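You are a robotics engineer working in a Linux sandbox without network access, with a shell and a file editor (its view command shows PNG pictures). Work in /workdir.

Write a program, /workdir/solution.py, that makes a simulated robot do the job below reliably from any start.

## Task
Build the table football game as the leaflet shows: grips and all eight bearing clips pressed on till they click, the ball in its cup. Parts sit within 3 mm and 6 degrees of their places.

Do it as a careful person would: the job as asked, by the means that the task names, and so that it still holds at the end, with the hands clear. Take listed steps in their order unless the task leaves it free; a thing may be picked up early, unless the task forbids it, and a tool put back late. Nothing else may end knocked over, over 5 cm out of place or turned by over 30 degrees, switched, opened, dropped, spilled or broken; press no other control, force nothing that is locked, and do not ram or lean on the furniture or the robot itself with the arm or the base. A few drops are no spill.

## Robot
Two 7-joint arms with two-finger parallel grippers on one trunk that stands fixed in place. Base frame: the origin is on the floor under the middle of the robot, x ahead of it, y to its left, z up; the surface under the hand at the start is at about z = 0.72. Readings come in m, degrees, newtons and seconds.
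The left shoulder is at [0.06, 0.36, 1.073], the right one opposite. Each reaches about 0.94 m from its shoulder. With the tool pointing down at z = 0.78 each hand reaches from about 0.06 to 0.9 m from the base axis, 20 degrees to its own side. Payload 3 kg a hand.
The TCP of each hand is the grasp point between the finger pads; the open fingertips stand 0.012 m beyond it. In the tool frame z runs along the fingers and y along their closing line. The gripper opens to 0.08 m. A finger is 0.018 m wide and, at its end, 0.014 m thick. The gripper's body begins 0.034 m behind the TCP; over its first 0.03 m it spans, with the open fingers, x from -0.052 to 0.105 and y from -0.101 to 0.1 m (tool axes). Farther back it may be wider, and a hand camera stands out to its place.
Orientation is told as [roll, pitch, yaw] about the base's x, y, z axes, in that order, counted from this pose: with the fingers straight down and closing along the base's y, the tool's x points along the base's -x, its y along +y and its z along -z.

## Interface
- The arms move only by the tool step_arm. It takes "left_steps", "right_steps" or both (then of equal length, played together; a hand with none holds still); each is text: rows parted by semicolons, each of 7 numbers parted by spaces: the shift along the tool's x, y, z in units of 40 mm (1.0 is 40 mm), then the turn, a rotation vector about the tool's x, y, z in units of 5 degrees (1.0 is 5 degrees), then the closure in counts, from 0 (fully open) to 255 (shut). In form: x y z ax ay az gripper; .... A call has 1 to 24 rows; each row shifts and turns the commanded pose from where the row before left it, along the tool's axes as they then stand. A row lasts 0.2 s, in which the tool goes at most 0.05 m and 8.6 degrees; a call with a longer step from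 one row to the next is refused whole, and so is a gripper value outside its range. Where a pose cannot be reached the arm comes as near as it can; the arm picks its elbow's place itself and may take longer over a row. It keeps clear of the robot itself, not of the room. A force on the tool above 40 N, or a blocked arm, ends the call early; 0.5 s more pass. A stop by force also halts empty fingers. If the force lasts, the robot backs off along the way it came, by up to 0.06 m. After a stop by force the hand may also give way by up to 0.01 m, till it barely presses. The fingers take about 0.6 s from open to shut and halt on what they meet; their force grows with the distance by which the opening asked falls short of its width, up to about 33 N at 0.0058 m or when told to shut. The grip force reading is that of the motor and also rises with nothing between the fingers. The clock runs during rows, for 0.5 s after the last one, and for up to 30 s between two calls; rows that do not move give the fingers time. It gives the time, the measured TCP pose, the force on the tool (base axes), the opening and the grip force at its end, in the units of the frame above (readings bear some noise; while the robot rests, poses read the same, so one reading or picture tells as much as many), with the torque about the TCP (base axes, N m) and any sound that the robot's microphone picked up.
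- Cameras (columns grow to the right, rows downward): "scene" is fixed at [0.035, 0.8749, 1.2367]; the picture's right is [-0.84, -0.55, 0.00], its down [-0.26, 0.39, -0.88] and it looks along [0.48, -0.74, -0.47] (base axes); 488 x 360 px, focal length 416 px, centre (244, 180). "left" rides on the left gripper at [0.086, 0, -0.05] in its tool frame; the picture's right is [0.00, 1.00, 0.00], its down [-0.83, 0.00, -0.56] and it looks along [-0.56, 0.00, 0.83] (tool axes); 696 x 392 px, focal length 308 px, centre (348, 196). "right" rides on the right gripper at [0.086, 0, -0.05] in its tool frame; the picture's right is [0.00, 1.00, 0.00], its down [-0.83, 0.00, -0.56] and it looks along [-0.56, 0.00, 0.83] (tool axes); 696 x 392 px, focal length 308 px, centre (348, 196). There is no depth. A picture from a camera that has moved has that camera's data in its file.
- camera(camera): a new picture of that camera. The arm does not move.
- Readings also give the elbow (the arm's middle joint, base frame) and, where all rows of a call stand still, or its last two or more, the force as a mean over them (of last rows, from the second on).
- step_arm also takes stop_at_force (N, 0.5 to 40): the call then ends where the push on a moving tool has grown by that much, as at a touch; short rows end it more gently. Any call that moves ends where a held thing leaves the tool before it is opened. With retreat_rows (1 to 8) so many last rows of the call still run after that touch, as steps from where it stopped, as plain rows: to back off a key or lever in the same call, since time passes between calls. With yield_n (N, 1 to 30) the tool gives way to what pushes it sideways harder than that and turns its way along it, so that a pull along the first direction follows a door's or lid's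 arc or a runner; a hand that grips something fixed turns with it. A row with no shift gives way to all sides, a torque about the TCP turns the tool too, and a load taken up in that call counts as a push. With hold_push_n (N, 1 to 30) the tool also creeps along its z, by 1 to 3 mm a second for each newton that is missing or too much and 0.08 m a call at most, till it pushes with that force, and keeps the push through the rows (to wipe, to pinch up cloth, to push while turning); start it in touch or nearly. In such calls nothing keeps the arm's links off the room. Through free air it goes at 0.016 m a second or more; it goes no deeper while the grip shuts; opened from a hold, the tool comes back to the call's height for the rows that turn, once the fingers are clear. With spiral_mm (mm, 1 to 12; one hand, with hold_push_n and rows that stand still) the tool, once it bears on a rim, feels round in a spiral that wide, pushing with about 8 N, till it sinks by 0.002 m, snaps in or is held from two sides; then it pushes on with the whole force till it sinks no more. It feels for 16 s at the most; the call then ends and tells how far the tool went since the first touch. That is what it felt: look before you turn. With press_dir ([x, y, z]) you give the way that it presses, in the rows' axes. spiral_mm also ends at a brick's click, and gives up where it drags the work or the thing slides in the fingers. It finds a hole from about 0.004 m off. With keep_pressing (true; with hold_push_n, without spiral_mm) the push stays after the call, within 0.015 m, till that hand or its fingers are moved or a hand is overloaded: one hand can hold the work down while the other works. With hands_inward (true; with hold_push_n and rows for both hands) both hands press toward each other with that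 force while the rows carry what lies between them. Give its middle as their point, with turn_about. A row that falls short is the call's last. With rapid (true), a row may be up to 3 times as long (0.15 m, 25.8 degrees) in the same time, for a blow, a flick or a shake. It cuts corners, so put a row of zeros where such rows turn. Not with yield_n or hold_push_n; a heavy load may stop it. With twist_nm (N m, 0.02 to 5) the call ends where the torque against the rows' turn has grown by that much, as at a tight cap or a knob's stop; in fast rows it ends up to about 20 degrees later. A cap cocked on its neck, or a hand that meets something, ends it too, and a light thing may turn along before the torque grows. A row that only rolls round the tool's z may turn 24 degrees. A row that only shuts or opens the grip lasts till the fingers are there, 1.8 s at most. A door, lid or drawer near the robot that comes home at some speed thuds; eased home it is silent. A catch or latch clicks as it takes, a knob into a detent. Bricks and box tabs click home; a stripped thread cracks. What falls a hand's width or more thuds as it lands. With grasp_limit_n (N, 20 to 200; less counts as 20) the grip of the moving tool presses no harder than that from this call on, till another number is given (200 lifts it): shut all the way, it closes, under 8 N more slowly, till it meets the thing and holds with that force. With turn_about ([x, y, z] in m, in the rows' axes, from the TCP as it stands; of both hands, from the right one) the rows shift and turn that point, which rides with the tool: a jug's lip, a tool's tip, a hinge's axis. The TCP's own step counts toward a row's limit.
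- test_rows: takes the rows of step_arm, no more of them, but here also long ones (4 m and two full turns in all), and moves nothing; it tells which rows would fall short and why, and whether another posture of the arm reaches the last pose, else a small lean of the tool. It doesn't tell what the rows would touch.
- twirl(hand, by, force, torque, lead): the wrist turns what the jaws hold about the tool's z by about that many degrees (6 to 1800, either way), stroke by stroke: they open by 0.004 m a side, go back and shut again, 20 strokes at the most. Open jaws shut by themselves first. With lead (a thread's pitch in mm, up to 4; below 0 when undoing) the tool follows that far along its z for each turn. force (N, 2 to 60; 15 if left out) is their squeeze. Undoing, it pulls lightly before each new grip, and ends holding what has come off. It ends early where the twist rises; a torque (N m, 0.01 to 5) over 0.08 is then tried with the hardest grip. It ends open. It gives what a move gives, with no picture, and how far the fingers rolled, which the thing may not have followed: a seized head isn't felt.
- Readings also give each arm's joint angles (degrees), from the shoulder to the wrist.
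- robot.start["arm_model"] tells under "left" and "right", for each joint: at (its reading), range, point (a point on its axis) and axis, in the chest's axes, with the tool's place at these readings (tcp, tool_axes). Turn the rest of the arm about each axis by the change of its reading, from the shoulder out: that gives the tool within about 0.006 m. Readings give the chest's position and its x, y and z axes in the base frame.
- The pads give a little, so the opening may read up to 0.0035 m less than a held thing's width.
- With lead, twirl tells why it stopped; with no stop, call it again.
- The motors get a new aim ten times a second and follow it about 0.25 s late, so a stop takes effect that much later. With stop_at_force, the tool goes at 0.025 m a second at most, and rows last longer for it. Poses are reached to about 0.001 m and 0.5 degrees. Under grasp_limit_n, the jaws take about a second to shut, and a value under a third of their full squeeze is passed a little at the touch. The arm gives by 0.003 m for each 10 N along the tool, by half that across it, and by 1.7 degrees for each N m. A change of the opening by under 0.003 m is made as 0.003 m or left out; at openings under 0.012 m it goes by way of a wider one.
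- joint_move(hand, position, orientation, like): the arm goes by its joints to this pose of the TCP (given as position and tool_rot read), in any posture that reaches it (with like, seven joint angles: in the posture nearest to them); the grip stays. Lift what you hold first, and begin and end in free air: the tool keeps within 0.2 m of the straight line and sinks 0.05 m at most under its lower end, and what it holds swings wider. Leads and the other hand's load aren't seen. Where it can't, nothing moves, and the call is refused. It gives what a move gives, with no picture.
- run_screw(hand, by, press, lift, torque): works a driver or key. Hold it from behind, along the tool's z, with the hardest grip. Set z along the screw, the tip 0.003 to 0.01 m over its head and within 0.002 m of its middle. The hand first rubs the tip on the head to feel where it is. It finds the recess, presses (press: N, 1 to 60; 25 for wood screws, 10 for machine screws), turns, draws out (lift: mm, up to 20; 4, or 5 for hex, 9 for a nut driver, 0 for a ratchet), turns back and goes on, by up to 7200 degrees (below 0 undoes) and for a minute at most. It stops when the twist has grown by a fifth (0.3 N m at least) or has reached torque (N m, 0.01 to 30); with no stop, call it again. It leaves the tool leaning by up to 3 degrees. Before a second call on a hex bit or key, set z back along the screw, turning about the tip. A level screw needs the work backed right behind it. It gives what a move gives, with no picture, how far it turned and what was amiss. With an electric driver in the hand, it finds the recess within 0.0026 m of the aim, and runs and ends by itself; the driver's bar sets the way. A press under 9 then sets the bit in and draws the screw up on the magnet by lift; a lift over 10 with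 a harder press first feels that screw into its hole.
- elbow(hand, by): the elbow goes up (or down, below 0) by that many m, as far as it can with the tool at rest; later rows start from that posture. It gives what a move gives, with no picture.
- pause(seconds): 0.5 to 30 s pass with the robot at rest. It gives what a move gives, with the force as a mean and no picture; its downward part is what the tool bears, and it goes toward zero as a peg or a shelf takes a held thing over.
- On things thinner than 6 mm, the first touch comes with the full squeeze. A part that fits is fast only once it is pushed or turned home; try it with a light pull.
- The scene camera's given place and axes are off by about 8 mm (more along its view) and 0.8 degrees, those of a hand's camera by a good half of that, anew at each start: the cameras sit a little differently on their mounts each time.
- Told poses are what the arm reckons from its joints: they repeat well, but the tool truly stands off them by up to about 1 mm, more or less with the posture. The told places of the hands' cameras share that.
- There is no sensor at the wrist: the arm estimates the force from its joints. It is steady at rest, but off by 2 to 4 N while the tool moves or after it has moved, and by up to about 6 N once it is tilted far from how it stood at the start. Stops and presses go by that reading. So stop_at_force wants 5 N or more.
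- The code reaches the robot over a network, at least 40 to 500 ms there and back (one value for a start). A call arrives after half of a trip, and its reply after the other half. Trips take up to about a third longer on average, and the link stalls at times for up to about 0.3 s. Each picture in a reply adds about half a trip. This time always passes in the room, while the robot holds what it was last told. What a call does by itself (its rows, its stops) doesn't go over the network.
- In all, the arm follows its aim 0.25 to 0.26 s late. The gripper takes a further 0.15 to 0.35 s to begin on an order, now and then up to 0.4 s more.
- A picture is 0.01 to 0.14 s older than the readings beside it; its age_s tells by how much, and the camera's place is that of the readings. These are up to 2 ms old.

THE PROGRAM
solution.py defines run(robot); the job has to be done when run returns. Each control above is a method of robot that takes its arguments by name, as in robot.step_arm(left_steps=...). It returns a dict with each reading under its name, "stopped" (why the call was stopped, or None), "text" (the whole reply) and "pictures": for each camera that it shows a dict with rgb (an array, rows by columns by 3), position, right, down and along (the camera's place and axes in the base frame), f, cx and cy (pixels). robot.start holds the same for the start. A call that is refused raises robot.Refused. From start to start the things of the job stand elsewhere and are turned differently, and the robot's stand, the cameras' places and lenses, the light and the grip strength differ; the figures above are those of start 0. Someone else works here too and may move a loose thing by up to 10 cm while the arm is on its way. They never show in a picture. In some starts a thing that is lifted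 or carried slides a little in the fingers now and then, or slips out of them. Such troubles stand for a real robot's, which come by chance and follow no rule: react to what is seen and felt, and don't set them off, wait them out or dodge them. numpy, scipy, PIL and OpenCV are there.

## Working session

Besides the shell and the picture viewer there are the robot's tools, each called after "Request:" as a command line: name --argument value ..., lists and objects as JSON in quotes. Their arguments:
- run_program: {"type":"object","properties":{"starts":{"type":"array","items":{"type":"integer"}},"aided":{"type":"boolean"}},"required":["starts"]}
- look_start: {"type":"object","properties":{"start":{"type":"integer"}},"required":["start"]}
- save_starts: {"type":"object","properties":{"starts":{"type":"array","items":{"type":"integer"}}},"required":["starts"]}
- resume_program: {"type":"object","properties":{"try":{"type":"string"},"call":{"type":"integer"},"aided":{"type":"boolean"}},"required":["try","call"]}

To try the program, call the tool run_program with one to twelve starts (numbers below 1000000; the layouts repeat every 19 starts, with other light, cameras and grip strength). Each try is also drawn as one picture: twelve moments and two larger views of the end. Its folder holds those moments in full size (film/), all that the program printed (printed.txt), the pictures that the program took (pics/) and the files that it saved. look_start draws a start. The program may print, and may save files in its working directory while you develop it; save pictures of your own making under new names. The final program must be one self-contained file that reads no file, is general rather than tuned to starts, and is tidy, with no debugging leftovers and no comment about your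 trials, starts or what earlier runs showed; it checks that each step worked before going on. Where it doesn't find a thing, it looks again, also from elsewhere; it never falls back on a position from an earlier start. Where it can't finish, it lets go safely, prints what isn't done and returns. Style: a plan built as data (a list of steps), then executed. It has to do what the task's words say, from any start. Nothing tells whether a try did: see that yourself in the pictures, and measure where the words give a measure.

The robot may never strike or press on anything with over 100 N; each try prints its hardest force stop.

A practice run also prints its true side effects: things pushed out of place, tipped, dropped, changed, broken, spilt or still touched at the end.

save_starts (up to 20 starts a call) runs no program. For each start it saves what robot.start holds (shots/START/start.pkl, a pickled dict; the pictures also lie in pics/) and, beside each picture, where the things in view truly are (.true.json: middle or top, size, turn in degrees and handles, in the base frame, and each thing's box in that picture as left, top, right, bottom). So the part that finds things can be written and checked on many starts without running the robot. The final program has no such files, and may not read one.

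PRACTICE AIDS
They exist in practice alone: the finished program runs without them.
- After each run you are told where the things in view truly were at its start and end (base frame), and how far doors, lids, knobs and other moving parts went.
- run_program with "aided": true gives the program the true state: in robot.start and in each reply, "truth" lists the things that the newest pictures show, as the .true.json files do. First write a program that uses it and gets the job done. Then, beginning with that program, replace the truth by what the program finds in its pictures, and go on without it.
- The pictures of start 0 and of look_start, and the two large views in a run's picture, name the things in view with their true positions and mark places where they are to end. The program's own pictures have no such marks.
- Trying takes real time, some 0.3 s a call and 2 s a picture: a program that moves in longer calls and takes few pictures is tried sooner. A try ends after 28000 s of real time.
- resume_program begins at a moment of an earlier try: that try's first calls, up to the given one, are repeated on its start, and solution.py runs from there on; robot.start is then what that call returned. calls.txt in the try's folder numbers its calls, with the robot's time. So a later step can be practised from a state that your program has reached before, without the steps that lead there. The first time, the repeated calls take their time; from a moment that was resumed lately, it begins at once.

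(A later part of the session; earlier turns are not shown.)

```bash
cd /workdir; cat dev/parts/h_handling.py
```

```text
# ---------------------------------------------------------------- taking and setting down

# The slide (mm) in the fingers that the camera tells for certain.
NOTICEABLE = {"grip": 0.7, "goal": 1.2}


@dataclass
class Way:
    """How a part gets into its seat."""
    cost: float
    hand: Hand
    grasp: Grasp
    seat: np.ndarray = None


@dataclass(eq=False)
class Load(Thing):
    """A held part; T is in the tool's axes, seen is T as the camera had it, home is where it was taken."""
    grasp: Grasp = None
    seen: np.ndarray = None
    home: np.ndarray = None


class Handler(Workshop):
    """Chooses grasps, takes parts and puts them elsewhere."""

    def to_come(self):
        """The goals, rods and grips as they will stand in the frame."""
        steps = [step for rod in SLOTS for step in (Step("", *rod), Step("", "grip", rod[1], rod), Step("", "goal", rod[1]))]
        return [(model(step.kind, step.team), self.frame.T @ seats(step)[0]) for step in steps]

    def laid_rod(self, step):
        return self.built[Step("lay_rod", *step.rod)]

    def ways_in(self, step):
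        """For each hand and grasp with which it can be done, the best way to seat a step's part."""
        hands, places, ways = self.hands, seats(step), {}
        if step.kind == "grip":
            places = [self.laid_rod(step).T @ GRIP_ON_ROD]
            hands = [self.hand_for((self.frame.T @ places[0] - self.frame.T)[:3, 3])]
        others = scene_of(thing for thing in self.things if thing.name != (step.kind, step.team))
        relief = Relief(others + self.game(), self.ground)
        pairs = list(product(building_grasps(step.kind), places))
        ends, starts = (np.array([self.frame.T @ seat @ lead @ grasp.T for grasp, seat in pairs]) for lead in (np.eye(4), lead_in(step.kind)))
        openings = [grasp.opening for grasp, _ in pairs]
        room = np.maximum(relief.crowding(ends, openings), relief.crowding(starts, openings))
        for hand in hands:
            for (grasp, seat), cost in zip(pairs, self.effort(hand, starts, room)):
                if cost < ways.get((hand, grasp), Way(np.inf, hand, grasp)).cost:
                    ways[hand, grasp] = Way(cost, hand, grasp, seat)
        if not ways:
            raise Trouble(f"no hand can reach the place of the {step.kind}")
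        return list(ways.values())

    def pick_costs(self, places, ways, relief):
        """The cost of each way (columns) for a part at each of the places (rows)."""
        costs = np.zeros((len(places), len(ways)))
        for hand in self.hands:
            own = [k for k, way in enumerate(ways) if way.hand is hand]
            if own:
                poses = np.array([T @ ways[k].grasp.T for T in places for k in own])
                room = relief.crowding(poses, [ways[k].grasp.opening for k in own] * len(places))
                costs[:, own] = self.effort(hand, poses, room).reshape(len(places), -1)
        return costs + [way.cost + way.grasp.cost for way in ways]

    def best_way(self, thing, ways, relief):
        costs = self.pick_costs([thing.T], ways, relief)[0]
        return ways[costs.argmin()] if thing.upright and np.isfinite(costs.min()) else None

    def any_ways(self, grasps):
        return [Way(0, hand, grasp) for hand, grasp in product(self.hands, grasps)]

    def fetch(self, step):
        """Takes a part for a step, after standing it up or moving it to a better spot if need be; gives its way in."""
        name = step.kind, step.team
        for _ in range(10):
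            self.search(lambda: self.stock(name))
            if not self.stock(name):
                self.fallen.add(name)
                self.search(lambda: self.stock(name), turn_by=60)
            seat, ways = (self.frame.T @ seats(step)[0])[:3, 3], self.ways_in(step)
            stock = sorted(self.stock(name), key=lambda thing: np.linalg.norm(thing.middle - seat) + 3 * max(0, 0.75 - thing.score))
            if not stock:
                raise Trouble(f"no {step.kind} is to be seen")
            for thing in stock:
                way = self.best_way(thing, ways, self.relief(thing))
                if way and self.take(way.hand, thing, way.grasp):
                    return way
                if way:
                    break
            else:
                if not any(self.relay(thing, ways) for thing in stock):
                    raise Trouble(f"there is no room to take the {step.kind}")
        raise Trouble(f"the {step.kind} could not be taken")

    def take(self, hand, thing, grasp):
        """Takes a thing; gives False, with the list of things put right, if it does not lie as expected."""
        kind, expected, middle = thing.kind, thing.T, thing.middle
        log('take', hand.side, thing.team, thing.kind, thing.T[:3, 3], 'grasp', grasp.T[:3, 3] * 1000, grasp.cost, gap(grasp.T, grasp.shut)[1])  # DBG
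        hover, view = self.hover(hand, thing.T @ grasp.T), None
        if self.hidden(thing, hover) > 0.35:
            view = self.look_at(hand, middle, (0.17, 0.22), heading(hover @ DOWN) + np.array([0, 45, -45, 90, -90, 180]), (25, 10), thing)
        if not view:
            hand.set_opening(0.08, now=False)
            self.travel(hand, hover)
        view = view or hand.view()
        if self.frame_has_moved(view):
            self.find_frame_again(hand)
            return False
        if not self.inspect(thing, view):
            self.things.remove(thing)
            self.disproved.append(middle)
            self.look_again(middle)
            return False
        if np.linalg.norm(thing.middle - middle) > 0.008 or gap(expected, thing.T)[1] > 12 or thing.kind != kind:
            return False
        goal = thing.T @ grasp.T
        hand.set_opening(grasp.opening, now=False)
        self.travel(hand, self.hover(hand, goal), settle=False)
        hand.approach(goal)
        hand.set_opening(0)
        if not grasp.least < hand.opening < max(grasp.width + 0.002, grasp.opening - 0.009):
            raise Trouble(f"the fingers did not shut on the {kind} as they should")
        T = inv(grasp.shut)
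        T[:3, 3] += (at(inv(hand.T), thing.middle) - at(T, thing.shape.middle)) * [1, 0, 1]
        self.things.remove(thing)
        hand.held, hand.clicked = Load(kind, thing.team, T, thing.score, thing.lead, grasp, T, thing.T), False
        view = hand.view()
        hand.held.seen = self.fit_load(hand, view)
        if kind == "grip" and thing.upright:
            hand.held.lead += 2 * bore_evidence(view, hand.T @ hand.held.seen, [])
            log('bore', thing.lead, hand.held.lead)  # DBG
            if hand.held.lead < 0:
                self.things.append(self.let_go(hand))
                confirm(self.things[-1], [], [])
                return False
        hand.move(self.hover(hand, goal))
        return True

    def fit_load(self, hand, view):
        """The held part's pose in the tool's axes; between the pads it can only slide down and tip."""
        load = hand.held
        pivot = pose(at(hand.T, (0, 0, PAD))) @ turn("z", heading(hand.T @ DOWN))
        freedom = np.array([0.1 * MM, 0.5 * MM, 2 * MM, 1e-6, (2 if load.kind in ("grip", *MEN) else 0.01) * DEG, 1e-6])
        results = [fit([view], load.shape, raised(hand.T @ load.seen, -slide * MM), freedom, (6, 4, 3, 2), self.scene(), pivot)
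                   for slide in (0, -2, 2, 4.5, 7)]
        result = max(results, key=lambda result: result.score)
        log('load', load.kind, [round(float(r.score), 2) for r in results], result.count, f'w{hand.opening * 1000:.1f}', twist(inv(pivot) @ result.T @ inv(hand.T @ load.seen) @ pivot)[[1, 2, 4]] * [1000, 1000, 57.3], truth(hand, hand.T @ load.T))  # DBG
        show(view, [(load.shape, result.T)], 'load')  # DBG
        return inv(hand.T) @ result.T if result.score > 0.3 else load.seen

    def check_load(self, hand, view):
        """Makes sure that the part is still held, and follows it if it has slid in the fingers."""
        load = hand.held
        if hand.slipped:
            raise Trouble(f"the {load.kind} has slipped out")
        seen = self.fit_load(hand, view)
        sunk = (at(hand.T @ load.seen, load.shape.middle) - at(hand.T @ seen, load.shape.middle))[2]
        if sunk > NOTICEABLE.get(load.kind, 2.5) * MM or gap(load.seen, seen)[1] > 4:
            load.T, load.seen = seen @ inv(load.seen) @ load.T, seen

    def let_go(self, hand):
        """Opens the fingers and lifts the hand clear; gives the part where it was left."""
        load, T = hand.held, hand.T @ hand.held.T
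        hand.set_opening(load.grasp.opening)
        hand.held, hand.clicked = None, False
        hand.move(self.hover(hand, hand.aim), settle=True)
        return Thing(load.kind, load.team, T, load.score, load.lead)

    def relay(self, thing, ways):
        """Sets about turning a part toward upright, or moving it to a spot from which one of the ways is open.

        Gives False if there is no room for that.
        """
        if thing.kind in MEN:
            options = [(rod_grasps(thing), [])]
        elif thing.rest == 0:
            options = [(moving_grasps(*thing.name, 0), ways)]
        else:
            turning = turning_grasps(*thing.name, thing.rest)
            options = [(turning, []), (moving_grasps(*thing.name, thing.rest), self.any_ways(turning))]
        relief = self.relief(thing)
        for grasps, next_ways in options:
            room = relief.crowding(thing.T @ [grasp.T for grasp in grasps], [grasp.opening for grasp in grasps])
            picks = self.any_ways([grasps[k] for k in np.argsort(room + [grasp.cost for grasp in grasps])[:100]])
            costs = self.pick_costs([thing.T], picks, relief)[0]
            for hand in sorted(self.hands, key=lambda hand: hand is not self.hand_for(thing.middle)):
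                for grasp in [picks[k].grasp for k in costs.argsort() if picks[k].hand is hand and np.isfinite(costs[k])][:2]:
                    place = self.choose_spot(hand, thing, grasp, next_ways)
                    if place is not None:
                        if self.take(hand, thing, grasp):
                            self.set_down(hand, place)
                        return True
        return thing.kind in ("goal", "clip", "grip") and not open_on_top(thing.kind, thing.rest) and self.drag(thing)

    def drag(self, thing):
        """Presses the shut fingers on a part that they cannot get round, and draws it to where they can; False if they cannot."""
        relief, hand = self.relief(thing), self.hand_for(thing.middle)
        pushes = shift(*thing.middle[:2], at(thing.T, thing.shape.points)[:, 2].max()) @ presses()
        efforts = self.effort(hand, pushes, relief.crowding(pushes, 0) + np.linspace(0, 1, len(pushes)))
        pushes, efforts = pushes[efforts.argsort()[:30]], np.sort(efforts)[:30]
        grasps, options = moving_grasps(*thing.name, thing.rest)[::13], []
        for x, y in ring(0.04, 12):
            way = np.array([shift(x * share, y * share) for share in (0.25, 0.5, 1)])
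            costs = efforts + np.max([relief.crowding(T @ pushes, 0) for T in way], 0)
            if np.isfinite(costs.min()) and relief.clearance(way @ thing.T, thing.shape.points, 0).min() > -0.002:
                after = self.pick_costs([way[-1] @ thing.T], [Way(0, hand, grasp) for grasp in grasps], relief)
                options.append((np.exp(-after).sum(), way[-1], pushes[costs.argmin()]))
        if not options:
            return False
        _, move, push = max(options, key=lambda option: option[0])
        log('drag', thing.name, thing.middle, move[:3, 3], len(options))  # DBG
        self.draw_along(hand, push, move)
        thing.T = move @ thing.T
        self.examine(thing)
        return True

    def draw_along(self, hand, push, move):
        hand.set_opening(0, now=False)
        self.travel(hand, self.hover(hand, push))
        hand.approach(raised(push, 0.006))
        hand.feel(raised(push, -0.005), 0.0015)
        hand.move(raised(hand.T, -0.0015))
        hand.feel(move @ hand.aim, 0.004, 15)
        hand.move(self.hover(hand, hand.aim))

    def choose_spot(self, hand, thing, grasp, ways):
        """The best free place for a part that is held by a grasp, rather on this side of the frame, or None.

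        A rod's place is in a rack.
        """
        relief = Relief(self.scene(thing) + self.to_come(), self.ground)
        here = hand.T[:3, 3] if thing is hand.held else thing.middle
        if thing.kind in MEN:
            slots = [slot for rack in self.stock(("rack", "")) for slot in rack.T @ RACK_SLOTS
                     if not any(rod.kind in MEN and rod is not thing and gap(slot, rod.T)[0] < 0.03 for rod in self.things)]
            places = [slot @ turn("z", yaw) @ grasp.leave for slot in slots for yaw in (0, 180)]
        else:
            spots = relief.free_spots(self.ground, here)
            places = [thing.shape.resting(turn("z", yaw) @ grasp.leave, spot) for spot in spots for yaw in range(0, 360, 45)]
        places = np.reshape(places, (-1, 4, 4))
        puts = places @ grasp.shut
        across = at(inv(self.frame.T), places[:, :3, 3])[:, 1] * at(inv(self.frame.T), here)[1] < 0
        costs = self.effort(hand, puts, relief.crowding(puts, grasp.opening) + 3 * across + 0.01 * np.arange(len(places)))
        open_places = [k for k in costs.argsort() if np.isfinite(costs[k])]
        ways = sorted(ways, key=lambda way: way.cost + way.grasp.cost)[:6]
        for first in range(0, len(open_places), 24):
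            some = open_places[first:first + 24]
            totals = costs[some] + (self.pick_costs(places[some], ways, relief).min(1) if ways else 0)
            if np.isfinite(totals.min()):
                return places[some[totals.argmin()]]
        return None

    def set_down(self, hand, place):
        goal = place @ inv(hand.held.T)
        log('set down', hand.held.kind, place[:3, 3], heading(place))  # DBG
        self.travel(hand, self.hover(hand, goal))
        hand.approach(raised(goal, 0.012))
        hand.feel(raised(goal, -0.003), 0.003)
        if hand.slipped:
            raise Trouble(f"the {hand.held.kind} has slipped out")
        thing = self.let_go(hand)
        thing.T = place
        if thing.name in self.fallen or thing.kind in MEN:
            self.examine(thing)
        else:
            self.things.append(thing)
            self.inspect(thing, hand.view())
```

```bash
cd /workdir; cat dev/parts/e_arm.py dev/parts/f_grasps.py
```

```text
# ---------------------------------------------------------------- arms

CAMERA = shift(0.0855, 0, -0.0505) @ turn("y", -34.1) @ turn("z", 90)
PAD = 3 * MM


def gazing(target, distance, yaw, slant):
    """The tool pose at which the hand camera looks at a point, slant degrees off the vertical."""
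    camera = tool((0, 0, 0), yaw, 34.1 - slant) @ CAMERA
    return tool(target - distance * camera[:3, 2] - camera[:3, 3], yaw, 34.1 - slant)


class Chain:
    """The kinematics of one arm; all methods work on stacks of postures (radians)."""

    SEEDS = np.radians([[a, -20 if a else 0, -a, 130, -a, 50, wrist] for a in (0, 60, -60) for wrist in (-160, -45, 70)])

    def __init__(self, arm_model, chest):
        self.zero, self.limits = np.radians(arm_model["at"]), np.radians(arm_model["range"]).T
        self.axes, self.points = np.array(arm_model["axis"]), np.array(arm_model["point"]) + chest
        self.axes /= np.linalg.norm(self.axes, axis=1, keepdims=True)
        self.tool = pose(np.array(arm_model["tcp"]) + chest,
                         Rotation.from_matrix(np.transpose(arm_model["tool_axes"])).as_matrix())

    def forward(self, Q):
        """The tool's poses, and the joints' axes and points."""
        T, axes, points = np.tile(np.eye(4), (len(Q), 1, 1)), [], []
        for axis, point, angles in zip(self.axes, self.points, (Q - self.zero).T):
            axes.append(T[:, :3, :3] @ axis)
            points.append(T[:, :3, :3] @ point + T[:, :3, 3])
            T[:, :3, :3] = T[:, :3, :3] @ Rotation.from_rotvec(np.outer(angles, axis)).as_matrix()
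            T[:, :3, 3] = points[-1] - T[:, :3, :3] @ point
        return T @ self.tool, np.stack(axes, 1), np.stack(points, 1)

    def strain(self, Q):
        """How twisted and how near their limits the joints are, and the slope of that."""
        low, high = np.maximum(0, 1 - (Q - self.limits[0]) / 0.4), np.maximum(0, 1 - (self.limits[1] - Q) / 0.4)
        weights = np.array([0.1, 0, 0.25, 0, 0.25, 0, 0])
        return (weights * Q ** 2 + 4 * (low ** 3 + high ** 3)).sum(1), 2 * weights * Q + 30 * (high ** 2 - low ** 2)

    def settle(self, goals, Q, rounds=35):
        """Postures near Q that reach the goals, and their strain (infinite where they fall short)."""
        for left in range(rounds, 0, -1):
            T, axes, points = self.forward(Q)
            turns = Rotation.from_matrix(goals[:, :3, :3] @ T[:, :3, :3].transpose(0, 2, 1)).as_rotvec()
            miss = np.c_[goals[:, :3, 3] - T[:, :3, 3], 0.3 * turns][..., None]
            Jt = np.concatenate([np.cross(axes, T[:, None, :3, 3] - points), 0.3 * axes], 2)
            J = Jt.transpose(0, 2, 1)
            ease = -np.clip(0.08 * self.strain(Q)[1], -0.2, 0.2)[..., None] * (left > 5)
            step = (Jt @ np.linalg.solve(J @ Jt + 1e-5 * np.eye(6), miss - J @ ease) + ease)[..., 0]
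            step /= np.maximum(1, np.abs(step).max(1, keepdims=True) / 0.4)
            Q = np.clip(Q + step, self.limits[0] + 0.03, self.limits[1] - 0.03)
        return Q, np.where(np.linalg.norm(miss, axis=(1, 2)) < 0.002, self.strain(Q)[0], np.inf)

    def solve(self, goals):
        """The least strained posture for each goal."""
        count = len(self.SEEDS)
        Q, strain = self.settle(np.repeat(goals, count, 0), np.tile(self.SEEDS, (len(goals), 1)))
        best = strain.reshape(-1, count).argmin(1) + count * np.arange(len(goals))
        return Q[best], strain[best]


def filled(solids, spacing):
    """Points all through four-sided solids."""
    points = []
    for solid in solids:
        corners = solid.points[[0, 1, 3, 2, 4, 5, 7, 6]].reshape(2, 2, 2, 3)
        for axis in range(3):
            count = int(np.linalg.norm(np.diff(corners, axis=axis), axis=-1).max() / spacing) + 2
            corners = np.linspace(corners.take(0, axis), corners.take(1, axis), count, axis=axis)
        points.append(corners.reshape(-1, 3))
    return np.vstack(points)


BODY = filled([Solid(rectangle(-20, 20, -101, 101, -34), rectangle(-32, 32, -104, 104, -115), "white"),
               box(-53, -28, -17, 17, -83, -44, "black"), box(75, 113, -16, 16, -85, -49, "black"),
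               box(25, 75, -6, 6, -105, -72, "black")], 0.012)
BODY = np.vstack([BODY, filled([box(-60, 60, -75, 75, -230, -115, "white")], 0.04)])


@cache
def finger_points(opening_mm):
    inner = opening_mm / 2
    return filled([solid for y in (-1, 1) for solid in (
        box(-9, 9, y * inner, y * (inner + 14.5), -5, 12, "black"),
        Solid(rectangle(-9, 9, y * (inner + 8), y * (inner + 14.5), -5),
              rectangle(-12, 12, y * (inner + 14), y * (inner + 32), -34), "white"))], 0.004)


class Relief:
    """The height of whatever stands on the table, on a 1 mm grid. Far from the known ground, something is assumed to."""

    CORNER, SIZE = np.array([0.0, -1.0]), (1400, 2000)

    def __init__(self, scene, ground=None):
        self.heights, self.grown = np.full(self.SIZE, TABLE, np.float32), {}
        if ground is not None:
            self.heights += 0.08
            cv2.polylines(self.heights, [self.hull(ground)], True, TABLE, 220)
            cv2.fillConvexPoly(self.heights, self.hull(ground), TABLE)
        bodies = [at(T, solid.points) for shape, T in scene for solid in shape.solids]
        for points in sorted(bodies, key=lambda points: points[:, 2].max()):
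            cv2.fillConvexPoly(self.heights, self.hull(points), float(points[:, 2].max()))

    def hull(self, points):
        return cv2.convexHull(np.round((points[:, :2] - self.CORNER)[:, ::-1] / MM).astype(np.int32))

    def free_spots(self, ground, near, count=24):
        """Points of the known ground with much room around them and not far from a point."""
        room, headroom = (cv2.distanceTransform((self.heights < TABLE + height).astype(np.uint8), cv2.DIST_L2, 3)[::10, ::10]
                          for height in (0.002, 0.03))
        inside = cv2.fillConvexPoly(np.zeros(self.SIZE, np.uint8), self.hull(ground), 1)[::10, ::10]
        places = np.moveaxis(np.indices(room.shape), 0, -1) * 0.01 + self.CORNER
        merit = np.minimum(room, 55) / 12 + np.minimum(headroom, 125) / 25 - np.linalg.norm(places - near[:2], axis=2) / 0.12
        merit[(room < 36) | (cv2.erode(inside, np.ones((3, 3))) == 0)] = -np.inf
        spots = []
        while len(spots) < count and merit.max() > -np.inf:
            spots.append(places[np.unravel_index(merit.argmax(), merit.shape)])
            merit[np.linalg.norm(places - spots[-1], axis=2) < 0.045] = -np.inf
        return spots

    def clearance(self, poses, points, margin_mm):
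        """For each pose, how high the points stay over the relief widened by the margin."""
        if margin_mm not in self.grown:
            self.grown[margin_mm] = cv2.dilate(self.heights, np.ones((2 * margin_mm + 1,) * 2))
        placed = points @ poses[:, :3, :3].transpose(0, 2, 1) + poses[:, None, :3, 3]
        cells = np.clip(((placed[..., :2] - self.CORNER) / MM + 0.5).astype(int), 0, np.subtract(self.SIZE, 1))
        return (placed[..., 2] - self.grown[margin_mm][cells[..., 0], cells[..., 1]]).min(1)

    def crowding(self, poses, openings):
        """0 where the hand has ample room, more where it has little, infinite where it would touch."""
        cost, openings = np.zeros(len(poses)), np.round(np.divide(openings, MM))
        for opening, (finger_margin, body_margin, price) in product(np.unique(openings), ((1, 5, np.inf), (3, 9, 1.0), (6, 16, 0.3))):
            free = np.flatnonzero(np.isfinite(cost) & (openings == opening))
            touches = ((self.clearance(poses[free], finger_points(opening), finger_margin) < 1.5 * MM)
                       | (self.clearance(poses[free], BODY, body_margin) < (body_margin - 1) * MM))
            cost[free[touches]] += price
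        return cost


class Hand:
    """One arm with its gripper and camera. aim is the pose that it was last told, T the measured one."""

    def __init__(self, robot, readings, side):
        self.robot, self.readings, self.side = robot, readings, side
        self.chain = Chain(readings["arm_model"][side], readings["chest position"])
        self.mount_error, self.closure = np.eye(4), 0
        self.aim, self.held = self.T, None
        self.parked = self.clicked = False

    def read(self, name):
        return np.array(self.readings[f"{self.side}_{name}"])

    @property
    def T(self):
        return pose(self.read("position")) @ turn("xyz", *self.read("tool_rot")) @ DOWN

    @property
    def opening(self):
        return float(self.read("grip_width"))

    @property
    def force(self):
        return self.read("contact_force")

    @property
    def slipped(self):
        return bool(self.held) and self.opening < self.held.grasp.least

    def load(self):
        """The held part, as a scene."""
        return [(self.held.shape, self.T @ self.held.T)] if self.held else []

    def call(self, control, **arguments):
        try:
            reply = getattr(self.robot, control)(**arguments)
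        except self.robot.Refused as refusal:
            raise Refusal(f"{control} was refused: {refusal}") from refusal
        self.readings.update(reply)
        self.clicked |= any(sound in str(reply.get("heard")) for sound in ("snap", "click"))
        return reply

    def path(self, goals, stride=0.04, swing=7.0):
        """Poses that lead straight through the goals, at most stride (m) and swing (degrees) apart."""
        poses = []
        for start, goal in zip([self.aim, *goals], goals):
            distance, angle = gap(start, goal)
            count = int(max(distance / stride, angle / swing)) + 1
            poses += [start @ nudge(twist(inv(start) @ goal) * k / count) for k in range(1, count + 1)]
        return poses

    def play(self, poses, **options):
        """Runs one row for each pose, in several calls if they are many; gives the last reply."""
        for first in range(0, len(poses), 24):
            way = [self.aim, *poses[first:first + 24]]
            rows = [twist(inv(a) @ b) / np.repeat([0.04, 5 * DEG], 3) for a, b in zip(way, way[1:])]
            text = "; ".join(" ".join(f"{value:.5f}" for value in row) + f" {self.closure}" for row in rows)
            reply = self.call("step_arm", **{f"{self.side}_steps": text}, **options)
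            self.aim = way[-1]
            if reply["stopped"]:
                fine, here = [a @ nudge(twist(inv(a) @ b) * k) for a, b in zip(way, way[1:]) for k in np.linspace(0, 1, 200)], self.T
                self.aim = min(fine, key=lambda T: np.linalg.norm(T[:3, 3] - here[:3, 3]))
                break
        return reply

    def move(self, *goals, stride=0.04, settle=False):
        """Through free air."""
        self.parked = False
        reply = self.play(self.path(goals, stride) + [goals[-1]] * (2 if settle else 0))
        distance, angle = gap(self.T, goals[-1])
        if reply["stopped"] or distance > 0.012 or angle > 4:
            self.aim = self.T
            raise Trouble(f"the {self.side} hand fell short by {distance / MM:.0f} mm ({reply['stopped']})")

    def feel(self, goal, stride=0.02, force=6):
        """Slowly toward a goal; tells whether a touch ended it."""
        self.parked = False
        return bool(self.play(self.path([goal], stride), stop_at_force=force)["stopped"])

    def approach(self, goal):
        """Slowly through a narrow place. A single touch may be noise in the force."""
        if self.feel(goal, force=8) and self.feel(goal, force=8):
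            raise Trouble(f"the {self.side} hand has met something")

    def set_opening(self, opening, now=True):
        self.closure = int(np.clip(round(255 * (1 - opening / 0.08)), 0, 255))
        if now:
            self.play([self.aim])

    def swing_to(self, goal, posture):
        """By the joints, in the given posture."""
        self.parked = False
        orientation = Rotation.from_matrix((goal @ DOWN)[:3, :3]).as_euler("xyz", degrees=True)
        reply = self.call("joint_move", hand=self.side, position=goal[:3, 3].tolist(),
                          orientation=orientation.tolist(), like=np.degrees(posture).tolist())
        self.aim = self.T if reply["stopped"] else goal
        if reply["stopped"]:
            raise Trouble(f"the {self.side} arm was stopped: {reply['stopped']}")

    def view(self, picture=None):
        picture = picture or self.call("camera", camera=self.side)["pictures"][self.side]
        return View(picture, self.mount_error, [(fingers_model(self.opening), self.T)])


# ---------------------------------------------------------------- grasps and seats

PITCHES = (0, 12, 24, 35, -10, -20)
BORE = 26
GRIP_ON_ROD = shift(y=(BARE_END + 28 - BORE) * MM)


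@dataclass(frozen=True)
class Step:
    """action names a method of the Builder; rod is a key of SLOTS; wall is +1 for the wall with the cup."""
    action: str
    kind: str = ""
    team: str = ""
    rod: tuple = ()
    wall: int = 0

    def __str__(self):
        place = f" on the {self.rod[1]} {self.rod[0]} rod" if self.rod else ""
        place += {0: "", 1: " at the cup's wall", -1: " at the wall without the cup"}[self.wall]
        words = (self.action.split("_")[0], self.team, self.kind) if self.kind else self.action.split("_")
        return " ".join(filter(None, words)) + place


@dataclass(eq=False)
class Grasp:
    """The tool's pose in the part's axes before (T) and after the fingers shut, which may turn the part.

    leave is how the part is turned, but for its heading, when it is set down again.
    """
    T: np.ndarray
    shut: np.ndarray
    leave: np.ndarray
    width: float
    opening: float
    cost: float

    @property
    def least(self):
        """The opening under which the fingers cannot be holding the part."""
        return max(self.width - 0.004, self.width / 2)


def grasp_at(point, yaw, pitch, width, play=12, roll=0, skew=0, cost=0.0, axes=np.eye(4), tip=0):
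    """The pads' middle lies at a point (mm) of some axes of the part, whose z is up.

    A pitch above 0 raises the camera. The hand tips by tip degrees before it sets the part down.
    """
    T = tool(np.multiply(point, MM), yaw + skew, pitch) @ turn("x", roll) @ shift(z=-PAD)
    leave = turn("zyz", -yaw, tip, yaw) @ pose(rotation=axes[:3, :3].T)
    return Grasp(axes @ T, axes @ turn("z", -skew) @ T, leave, width * MM, min(80, width + play) * MM,
                 cost + (abs(pitch) + abs(roll) + abs(skew)) / 25)


def pad_reach(pitch):
    """How far (mm) the pads' lowest corner lies under their middle."""
    return 9 * (np.cos(pitch * DEG) + abs(np.sin(pitch * DEG)))


@cache
def building_grasps(kind):
    """The grasps with which a part can be built in."""
    ways = list(product((0, 180), PITCHES))
    if kind == "goal":
        return [grasp_at((x, 0, z), yaw, pitch, 57.6, cost=cost) for yaw, pitch in ways
                for x, z, cost in ((-8.5, 39, 0), (-11, 39, 0.3), (-8.5, 44, 1), (-11, 44, 1.3), (-9.5, 47.5, 2))]
    if kind == "clip":
        return [grasp_at((0, 0, pad_reach(pitch) + 4), yaw, pitch, 18.8) for yaw, pitch in ways]
    if kind == "grip":
        return [grasp_at((0, 2, pad_reach(pitch) - 6.5), yaw + 90, pitch, 20) for yaw, pitch in ways]
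    if kind == "ball":
        return [grasp_at((0, 0, pad_reach(pitch) - 3), yaw, pitch, 20, 14)
                for yaw, pitch in product(range(0, 360, 30), (0, 20))]
    return [grasp_at((0, 22 if kind == "keeper" else 9, 2), yaw, 0, 6, 16, roll)
            for yaw, roll in product((90, -90), (0, 12, -12, 24, -24))]


def open_on_top(kind, rest):
    return kind == "goal" and rest in (4, 5)


def sides(kind, team, rest):
    """For each way round that a resting part can be pinched: the hand's yaw, level axes in the part's middle,
    and the part's length, width and height (mm) as that hand has them."""
    shape = model(kind, team)
    for yaw in range(0, 360, 180 if open_on_top(kind, rest) else 90):
        yield yaw, pose(shape.middle) @ inv(RESTS[rest]), *np.ptp(at(turn("z", -yaw) @ RESTS[rest], shape.points), axis=0) / MM


@cache
def moving_grasps(kind, team, rest):
    """Grasps from all round, also askew, off the middle, shallow or by one wall, which serve to put a part elsewhere."""
    grasps, off_middle = [], (0, 3, -3) if kind == "ball" else (0, 6, -6, 11, -11)
    for (yaw, axes, length, width, height), skew, pitch, aside, up in product(
            sides(kind, team, rest), (0, 11, -11, 22, -22, 33, -33, 45), (0, 10, 20, 30, 42, -7, -15), off_middle, (0, 5)):
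        play = width * (np.cos(skew * DEG) - 1) + length * abs(np.sin(skew * DEG)) + 10
        point = at(turn("z", yaw + skew), (aside, 0, max(pad_reach(pitch) + 3.5, height - 7.5) + up - height / 2))
        cost = 0.5 * (width > length) + (abs(aside) + up) / 8
        grasps.append(grasp_at(point, yaw, pitch, width, play, skew=skew, cost=cost, axes=axes))
    if open_on_top(kind, rest):
        _, axes, length, width, height = next(sides(kind, team, rest))
        walls = ((0, width / 2 - 1.5, 0), (0, 1.5 - width / 2, 0), (1.5 - length / 2, 0, 90))
        grasps += [grasp_at((x, y, height / 2 - depth), yaw + flip, pitch, 3.5, 14, cost=2.5 - depth / 8, axes=axes)
                   for (x, y, yaw), flip, pitch, depth in product(walls, (0, 180), (0, 15, -15), (8, 2))]
    return grasps


@cache
def turning_grasps(kind, team, rest):
    """Slanting grasps at a toppled part's top edge. Slanted the other way, they set it on a side that is nearer upright."""
    grasps, shape, bare_table = [], model(kind, team), Relief([])
    slants = [pair[::way] for pair in ((52, -36), (47, -31), (47, -26), (41, -33)) for way in (1, -1)]
    for (yaw, axes, length, width, height), (pick, put) in product(sides(kind, team, rest), slants):
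        inset = 8 if kind == "goal" else 3
        point = at(turn("z", yaw), (np.sign(pick) * (length / 2 - inset), 0, height / 2 - inset))
        grasp = grasp_at(point, yaw, pick, width, cost=(put < pick) * -0.5 + (90 - abs(put - pick)) / 10, axes=axes, tip=put - pick)
        place = shape.resting(grasp.leave, (0.5, 0))
        nearer = kind == "grip" or place[2, 2] > RESTS[rest][2, 2] + 0.5
        if nearer and np.isfinite(bare_table.crowding((place @ grasp.T)[None], grasp.opening)[0]):
            grasps.append(grasp)
    return grasps


@cache
def presses():
    """Poses of the shut hand, upright ones first, that have its lowest spot on the origin."""
    poses = []
    for roll, pitch, yaw in product((0, 12, -12, 23, -23), (0, -8, 15), range(0, 360, 10)):
        T = tool((0, 0, 0), yaw, pitch) @ turn("x", roll)
        points = at(T, finger_points(0))
        poses.append(pose(-points[points[:, 2] < points[:, 2].min() + 0.2 * MM].mean(0)) @ T)
    return np.array(poses)


def rod_grasps(rod):
    """From above, whichever way the men point. They swing down once the rod hangs in a rack."""
    axes = turn("y", np.arctan2(rod.T[2, 0], rod.T[2, 2]) / DEG)
    return [grasp_at((0, y, 4.5), yaw, 0, 6, play, roll, cost=abs(y) / 50, axes=axes)
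            for y, yaw, play, roll in product((0, 20, -20, 42, -42, 76, -76, 100, -100), (90, -90), (16, 9), (0, 10, -10))
            if all(abs(y - man) > 19 for man in MEN[rod.kind])]


def rod_seat(kind, team):
    return shift(SLOTS[kind, team] * MM, 0, ROD_LEVEL * MM) @ turn("z", 0 if team == "blue" else 180)


def seats(step):
    """The poses, in the frame's axes, in any of which a step's part may end."""
    if step.kind == "goal":
        return [turn("z", 0 if step.team == "red" else 180) @ shift(-152.5 * MM, 0, 12.7 * MM)]
    if step.kind == "clip":
        return [shift(SLOTS[step.rod] * MM, step.wall * WALL * MM, 66.6 * MM) @ turn("z", yaw) for yaw in (0, 180)]
    if step.kind == "grip":
        return [rod_seat(*step.rod) @ GRIP_ON_ROD]
    if step.kind == "ball":
        return [shift(0, WALL * MM, 91 * MM) @ turn("z", yaw) for yaw in range(0, 360, 45)]
    return [rod_seat(step.kind, step.team)]


def lead_in(kind):
    """Where a part begins its way in, from its seat."""
    return shift(y=(BORE + 6) * MM) if kind == "grip" else np.eye(4)
```

```bash
cd /workdir; cat dev/parts/g_shop.py
```

```text
# ---------------------------------------------------------------- the table and what is on it

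LOOSE = {"goal", "grip", "clip", "ring", "ball"}
STOCK = {("goal", "red"): 1, ("goal", "blue"): 1, ("grip", "red"): 2, ("grip", "blue"): 2, ("clip", ""): 8,
         ("ball", ""): 1, **dict.fromkeys(SLOTS, 1)}
SAFE_LEVEL, TRAVEL_LEVEL = TABLE + 0.095, TABLE + 0.15


class Workshop:
    """Keeps track of everything on the table and moves the hands over it."""

    def __init__(self, robot):
        self.readings = dict(robot.start)
        self.hands = [Hand(robot, self.readings, side) for side in SIDES]
        self.frame = None
        self.built = {}      # step: its part, in the frame's axes
        self.things = []
        self.ground = None   # points that are known to lie on the table
        self.edge = 0.0      # how far ahead the table begins
        self.fallen = set()  # names of parts that may lie in any way
        self.disproved = []  # places where a close look found nothing
        self.last_trip = (self.hands[0], self.hands[0].T)
        self.bad_trips = []  # hands and poses at which the present step has had trouble
        self.upset = False

    def game(self, T=None):
        T = self.frame.T if T is None else T
        return [(self.frame.shape, T)] + [(part.shape, T @ part.T) for part in self.built.values()]

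    def scene(self, without=None):
        return scene_of(thing for thing in self.things if thing is not without) + (self.game() if self.frame else [])

    def relief(self, without=None):
        ground = self.ground if without is None else np.vstack([self.ground, without.middle])
        return Relief(self.scene(without), ground)

    def other(self, hand):
        return self.hands[1 - self.hands.index(hand)]

    def hand_for(self, point):
        return self.hands[int(point[1] < 0)]

    # ---- moving

    def effort(self, hand, poses, room, lift=0.13):
        """room plus what it costs the arm to reach poses from above; infinite where it cannot."""
        across = -SIDES[hand.side] * poses[:, 1, 3]
        cost = room + np.where(across < 0.34, 6 * np.maximum(across - 0.1, 0), np.inf)
        for bad_hand, bad in self.bad_trips:
            alike = (poses[:, :3, :3] * bad[:3, :3]).sum((1, 2)) > 2.7
            cost += 1.5 * (bad_hand is hand) * alike * (np.linalg.norm(poses[:, :2, 3] - bad[:2, 3], axis=1) < 0.03)
        free = np.isfinite(cost)
        if free.any():
            postures, strain = hand.chain.solve(poses[free])
            cost[free] += np.maximum(strain, hand.chain.settle(raised(poses[free], lift), postures, 12)[1])
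        return cost

    @staticmethod
    def bulk(hand):
        return np.vstack([BODY, finger_points(80)] + ([at(hand.held.T, hand.held.shape.points)] if hand.held else []))

    def hover(self, hand, goal):
        """The pose over a goal at which the hand and its load pass over everything but the leaflet."""
        return raised(goal, max(0.03, SAFE_LEVEL - at(goal, self.bulk(hand))[:, 2].min()))

    def travel(self, hand, goal, alone=True, settle=True):
        """Up, over by the joints, and down to the goal."""
        if alone and not self.other(hand).parked:
            self.park(self.other(hand))
        self.last_trip = hand, goal
        relief, here, points = self.relief(), hand.aim, self.bulk(hand)
        distance, angle = gap(here, goal)
        if distance < 0.04 and angle < 20 and relief.clearance(np.array([here, goal]), points, 10).min() > 0:
            hand.move(goal, settle=settle)
            return
        postures = np.vstack([np.radians(hand.read("joint angles")), hand.chain.solve(goal[None])[0]])
        for level in np.arange(TRAVEL_LEVEL, TABLE + 0.45, 0.025):
            ends = np.array([raised(T, max(0, level - T[2, 3])) for T in (here, goal)])
            (start, end), strain = hand.chain.settle(ends, postures, 15)
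            path = hand.chain.forward(np.linspace(start, end, 30))[0]
            if np.isfinite(strain[1]) and relief.clearance(path, points, 15).min() > 0.025:
                break
        else:
            raise Trouble(f"there is no clear way for the {hand.side} hand")
        if ends[0][2, 3] > here[2, 3] + 0.003:
            hand.move(ends[0])
        try:
            hand.swing_to(ends[1], end)
        except Refusal:
            for T, posture in zip(path[9::10], np.linspace(start, end, 30)[9::10]):
                hand.swing_to(T, posture)
        hand.move(goal, settle=settle)

    def park(self, hand):
        self.travel(hand, tool((0.4, SIDES[hand.side] * 0.54, 1.04)), alone=False)
        hand.parked = True

    def hidden(self, thing, T):
        """The share of a thing that other things hide from the camera of a hand at T."""
        eye = (T @ CAMERA)[:3, 3]
        return (cast(self.scene(thing), eye, at(thing.T, thing.shape.points) - eye)[0] < 0.97).mean()

    def look_at(self, hand, target, distances, yaws, slants, subject=None):
        """A picture of a point from the handiest of some directions, or None if there is none."""
        poses = np.array([gazing(np.array(target), *way) for way in product(np.atleast_1d(distances), yaws, slants)])
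        clear = self.relief().clearance(poses, self.bulk(hand), 20) > 0.03
        room = np.where(clear, 0.08 * np.arange(len(poses)), np.inf)
        if subject:
            room[clear] += [3 * self.hidden(subject, T) for T in poses[clear]]
        cost = self.effort(hand, poses, room, lift=max(0, TRAVEL_LEVEL - poses[:, 2, 3].min()))
        if cost.min() > 6:
            return None
        if not hand.held:
            hand.set_opening(0.08, now=False)
        self.travel(hand, poses[cost.argmin()])
        return hand.view()

    # ---- looking

    def survey(self):
        """Finds the frame, calibrates both cameras on it and lists what lies on the table."""
        views = {hand: [hand.view(self.readings["pictures"][hand.side])] for hand in self.hands}
        places = [T for T in (find_frame(seen[0]) for seen in views.values()) if T is not None]
        self.frame = Thing("frame", "", places[0]) if places else None
        self.things = [find_leaflet([seen[0] for seen in views.values()], self.scene())]
        if not places:
            self.find_frame_again(self.hands[0])
        overviews = []
        for hand in self.hands:
            side = SIDES[hand.side]
            views[hand] += self.calibrate(hand)
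            for ahead, slants in ((-0.04, (8, 16, 24)), (0.22, (24, 32, 40))):
                target = (self.frame.T[0, 3] + ahead, side * 0.36, TABLE)
                overviews.append(self.look_at(hand, target, 0.41, (0, side * 15), slants))
            views[hand][0].T = views[hand][0].told @ hand.mount_error
        overviews, witnesses = [view for view in overviews if view], sum(views.values(), [])
        self.edge = find_edge(overviews + witnesses, self.frame)
        log('edge', self.edge)  # DBG
        self.things = []
        self.note(find_things(overviews, self.game(), {"rack"}, witnesses))
        self.things.append(find_leaflet(overviews + witnesses, self.scene()))
        self.note(find_things(overviews, self.scene(), LOOSE, witnesses))
        self.search(lambda: all(self.missing(name) <= 0 for name in STOCK))

    def calibrate(self, hand):
        side = SIDES[hand.side]
        for _ in range(3):
            middle = self.frame.T[:3, 3]
            views = [self.look_at(hand, middle, distance, [side * yaw for yaw in yaws], slants) for distance, yaws, slants in (
                (0.27, (40, 25), (36, 45, 28)), (0.34, (0, -20), (5, 15, 25)),
                (0.27, (-85, -70), (25, 15, 35)), (0.3, (-160, -145), (10, 0, 20)))]
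            views = [view for view in views if view]
            mount_error, T, worst = calibrate(views, self.frame.T)
            log('calibrated', hand.side, len(views), twist(mount_error) * 1000, T[:3, 3], heading(T), worst)  # DBG
            if len(views) > 2 and worst < 8:
                hand.mount_error, self.frame.T = mount_error, T
                return views
            self.find_frame_again(hand)
        raise Trouble(f"the {hand.side} camera could not be calibrated")

    def plausible(self, thing):
        """Whether a find lies on the work place and is no mistake that has been made before."""
        racks = [rack.T[1, 3] for rack in self.stock(("rack", ""))]
        middle = np.mean(racks) if len(racks) == 2 else self.frame.T[1, 3]
        x, y, _ = thing.middle
        again = thing.score < 0.75 and any(np.linalg.norm(thing.middle - place) < 0.015 for place in self.disproved)
        return self.edge - 0.005 < x < 1.0 and abs(y - middle) < 0.58 and not again and (thing.kind != "rack" or len(racks) < 2)

    def note(self, things):
        for thing in sorted(things, key=lambda thing: -thing.score):
            if self.plausible(thing):
                self.things.append(thing)
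        log('noted', ' '.join(f'{t.team[:1]}{t.kind}:{t.score:.2f}@{t.T[0,3]*1000:.0f},{t.T[1,3]*1000:.0f}' + ('' if t in self.things else '(no)') for t in things))  # DBG
        if self.ground is None or not self.built:
            sure = [self.frame] + [thing for thing in self.things if thing.kind in ("rack", *LOOSE) and thing.score > 0.7]
            self.ground = np.vstack([at(thing.T, thing.shape.points) for thing in sure] + ([] if self.ground is None else [self.ground]))
            self.ground[:, 0] = np.maximum(self.ground[:, 0], self.edge + 0.04)

    def stock(self, name, least=0.5):
        return [thing for thing in self.things if thing.name == name and thing.score > least]

    def missing(self, name, least=0.7):
        """How many parts of a name are not accounted for."""
        return STOCK[name] - len(self.stock(name, least)) - sum(part.name == name for part in self.built.values())

    def search(self, enough, start=None, turn_by=0):
        """Looks the table over, piece by piece and outward from a point, till there is enough."""
        start = self.frame.T[:3, 3] if start is None else start
        points = self.frame.T[:2, 3] + list(product((0, -0.2, 0.2), (0.2, -0.2, 0.42, -0.42, 0)))
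        for point in sorted(points, key=lambda point: np.linalg.norm(point - start[:2])):
            if enough():
                return
            self.look_again(point, turn_by)

    def look_again(self, point, turn_by=0):
        """Brings the list of things up to date around a point."""
        hand = self.hand_for(point)
        side = SIDES[hand.side]
        views = [self.look_at(hand, (*point[:2], TABLE), 0.3, [side * (yaw + turn_by) for yaw in yaws], (15, 25, 5, 35, 45))
                 for yaws in ((-90, -70, -110), (0, 20, -20))]
        views = [view for view in views if view]
        for view in views:  # DBG
            show(view, self.scene(), 'again')  # DBG
        if any(self.frame_has_moved(view) for view in views):
            self.find_frame_again(hand)
        for thing in [thing for thing in self.things if thing.kind != "leaflet" and np.linalg.norm(thing.middle[:2] - point[:2]) < 0.25]:
            steady = thing.kind not in LOOSE and thing.name not in self.fallen
            if confirm(thing, views, self.scene(thing)) < (0.25 if steady else 0.4):
                log('gone', thing.kind, thing.T[:3, 3], thing.score)  # DBG
                self.things.remove(thing)
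        for name in sorted(self.fallen):
            for _ in range(self.missing(name)):
                thing = find_fallen(views, self.scene(), *name)
                if not thing or not self.plausible(thing):
                    break
                self.examine(thing)
        self.note(find_things(views, self.scene(), {"rack"}))
        for thing in sorted(find_things(views, self.scene(), LOOSE), key=lambda thing: -thing.score):
            wanted = thing.name in STOCK and self.missing(thing.name) > 0
            if wanted and self.fallen and self.plausible(thing):
                self.examine(thing)
            elif wanted or thing.score > 0.7:
                self.note([thing])

    def examine(self, thing):
        """Looks closely, from all round, at a part that may lie in any way, and lists what is there in its place."""
        hand, size = self.hand_for(thing.middle), np.ptp(thing.shape.points)
        self.things = [other for other in self.things if other is not thing and not (other.kind in LOOSE and overlaps(other, [thing]))]
        self.things.append(thing)
        views = [self.look_at(hand, thing.middle, np.add((0.13, 0.18), size / 2), SIDES[hand.side] * np.add(yaw, (0, 22, -22)), (45, 33, 20), thing)
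                 for yaw in (-160, -80, 0, 75)]
        self.things.remove(thing)
        views = [view for view in views if view]
        found = len(views) > 1 and find_fallen(views, self.scene(), *thing.name, thing)
        log('examined', thing.name, thing.middle, thing.rest, len(views), '->', *((found.middle, found.rest, found.score, found.lead, tilt_truth(hand, found)) if found else ()))  # DBG
        for view in views:  # DBG
            show(view, scene_of([found or thing]), f'exam{views.index(view)}')  # DBG
        if found:
            self.things.append(found)
        else:
            self.disproved.append(thing.middle)

    def find_frame_again(self, hand):
        side = SIDES[hand.side]
        x, y = self.frame.T[:2, 3] if self.frame else (0.55, 0)
        for target, yaws in (((x, y), (-60, -90, -30, 0)), ((x, y), (0, 30)), ((0.45, 0), (-30, 0)), ((0.7, 0), (-90, -120))):
            view = self.look_at(hand, (*target, TABLE), 0.38, [side * yaw for yaw in yaws], (15, 25, 34))
            T = view and find_frame(view, self.built.values())
            if T is not None:
                self.frame = Thing("frame", "", T)
                log('frame found again', T[:3, 3], heading(T))  # DBG
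                return
        raise Trouble("the frame is not to be seen")

    def fit_frame(self, view, load=()):
        others = [*scene_of(self.things), *self.game()[1:], *load]
        return fit([view], self.frame.shape, self.frame.T, spread(3, 1, 0.15, 1.5), (12, 8, 5, 3, 2, 2), others)

    def frame_has_moved(self, view):
        result = self.fit_frame(view)
        return result.count > 150 and result.score < (0.5 if result.count > 300 else 0.3)

    def measure_frame(self, hand, view):
        """The frame's pose as a close view has it, or None if the frame was not where it had been."""
        result = self.fit_frame(view, hand.load())
        if result.count < 350:
            facing = heading(hand.aim @ DOWN)
            target = (self.frame.T[:3, 3] + [*hand.aim[:2, 3], TABLE + 0.1]) / 2
            view = self.look_at(hand, target, 0.24, facing + np.array([0, 30, -30, 180]), (30, 20, 40, 10)) or view
            result = self.fit_frame(view, hand.load())
        log('frame', f'{result.score:.2f}', result.count, twist(inv(self.frame.T) @ result.T) * 1000)  # DBG
        show(view, self.game(result.T) + hand.load(), 'frame')  # DBG
        if result.score < 0.6 or result.count < 200:
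            self.find_frame_again(hand)
            return None
        self.frame.T = levelled(result.T)
        return result.T

    def inspect(self, thing, view):
        """Measures a loose thing in a close view; tells whether it is there and is what it was taken for."""
        others = self.scene(thing)
        before = thing.T  # DBG

        def rough(shape, T):
            return fit([view], shape, T, spread(xy=4, yaw=10), (12, 8, 5, 3, 2), others, pose(thing.middle))

        best = rough(thing.shape, thing.T)
        if best.score < 0.8 and thing.kind in LOOSE:
            turned = [rough(thing.shape, about(thing.middle, turn("z", yaw)) @ thing.T) for yaw in (20, -20, 45, -45, 90)]
            best = max(best, *turned, key=lambda result: result.score)
        if thing.kind == "clip":
            ring = rough(model("ring"), shift(*thing.middle[:2], TABLE))
            if ring.score > best.score:
                thing.kind, best = "ring", ring
        thing.T, thing.score = best.T, 0
        confirm(thing, [view], others)
        log('inspect', thing.kind, f'{thing.score:.2f}', f'{thing.lead:.0f}', twist(inv(before) @ thing.T) * 1000)  # DBG
        show(view, [(thing.shape, thing.T)], thing.kind)  # DBG
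        return thing.score > 0.55
```

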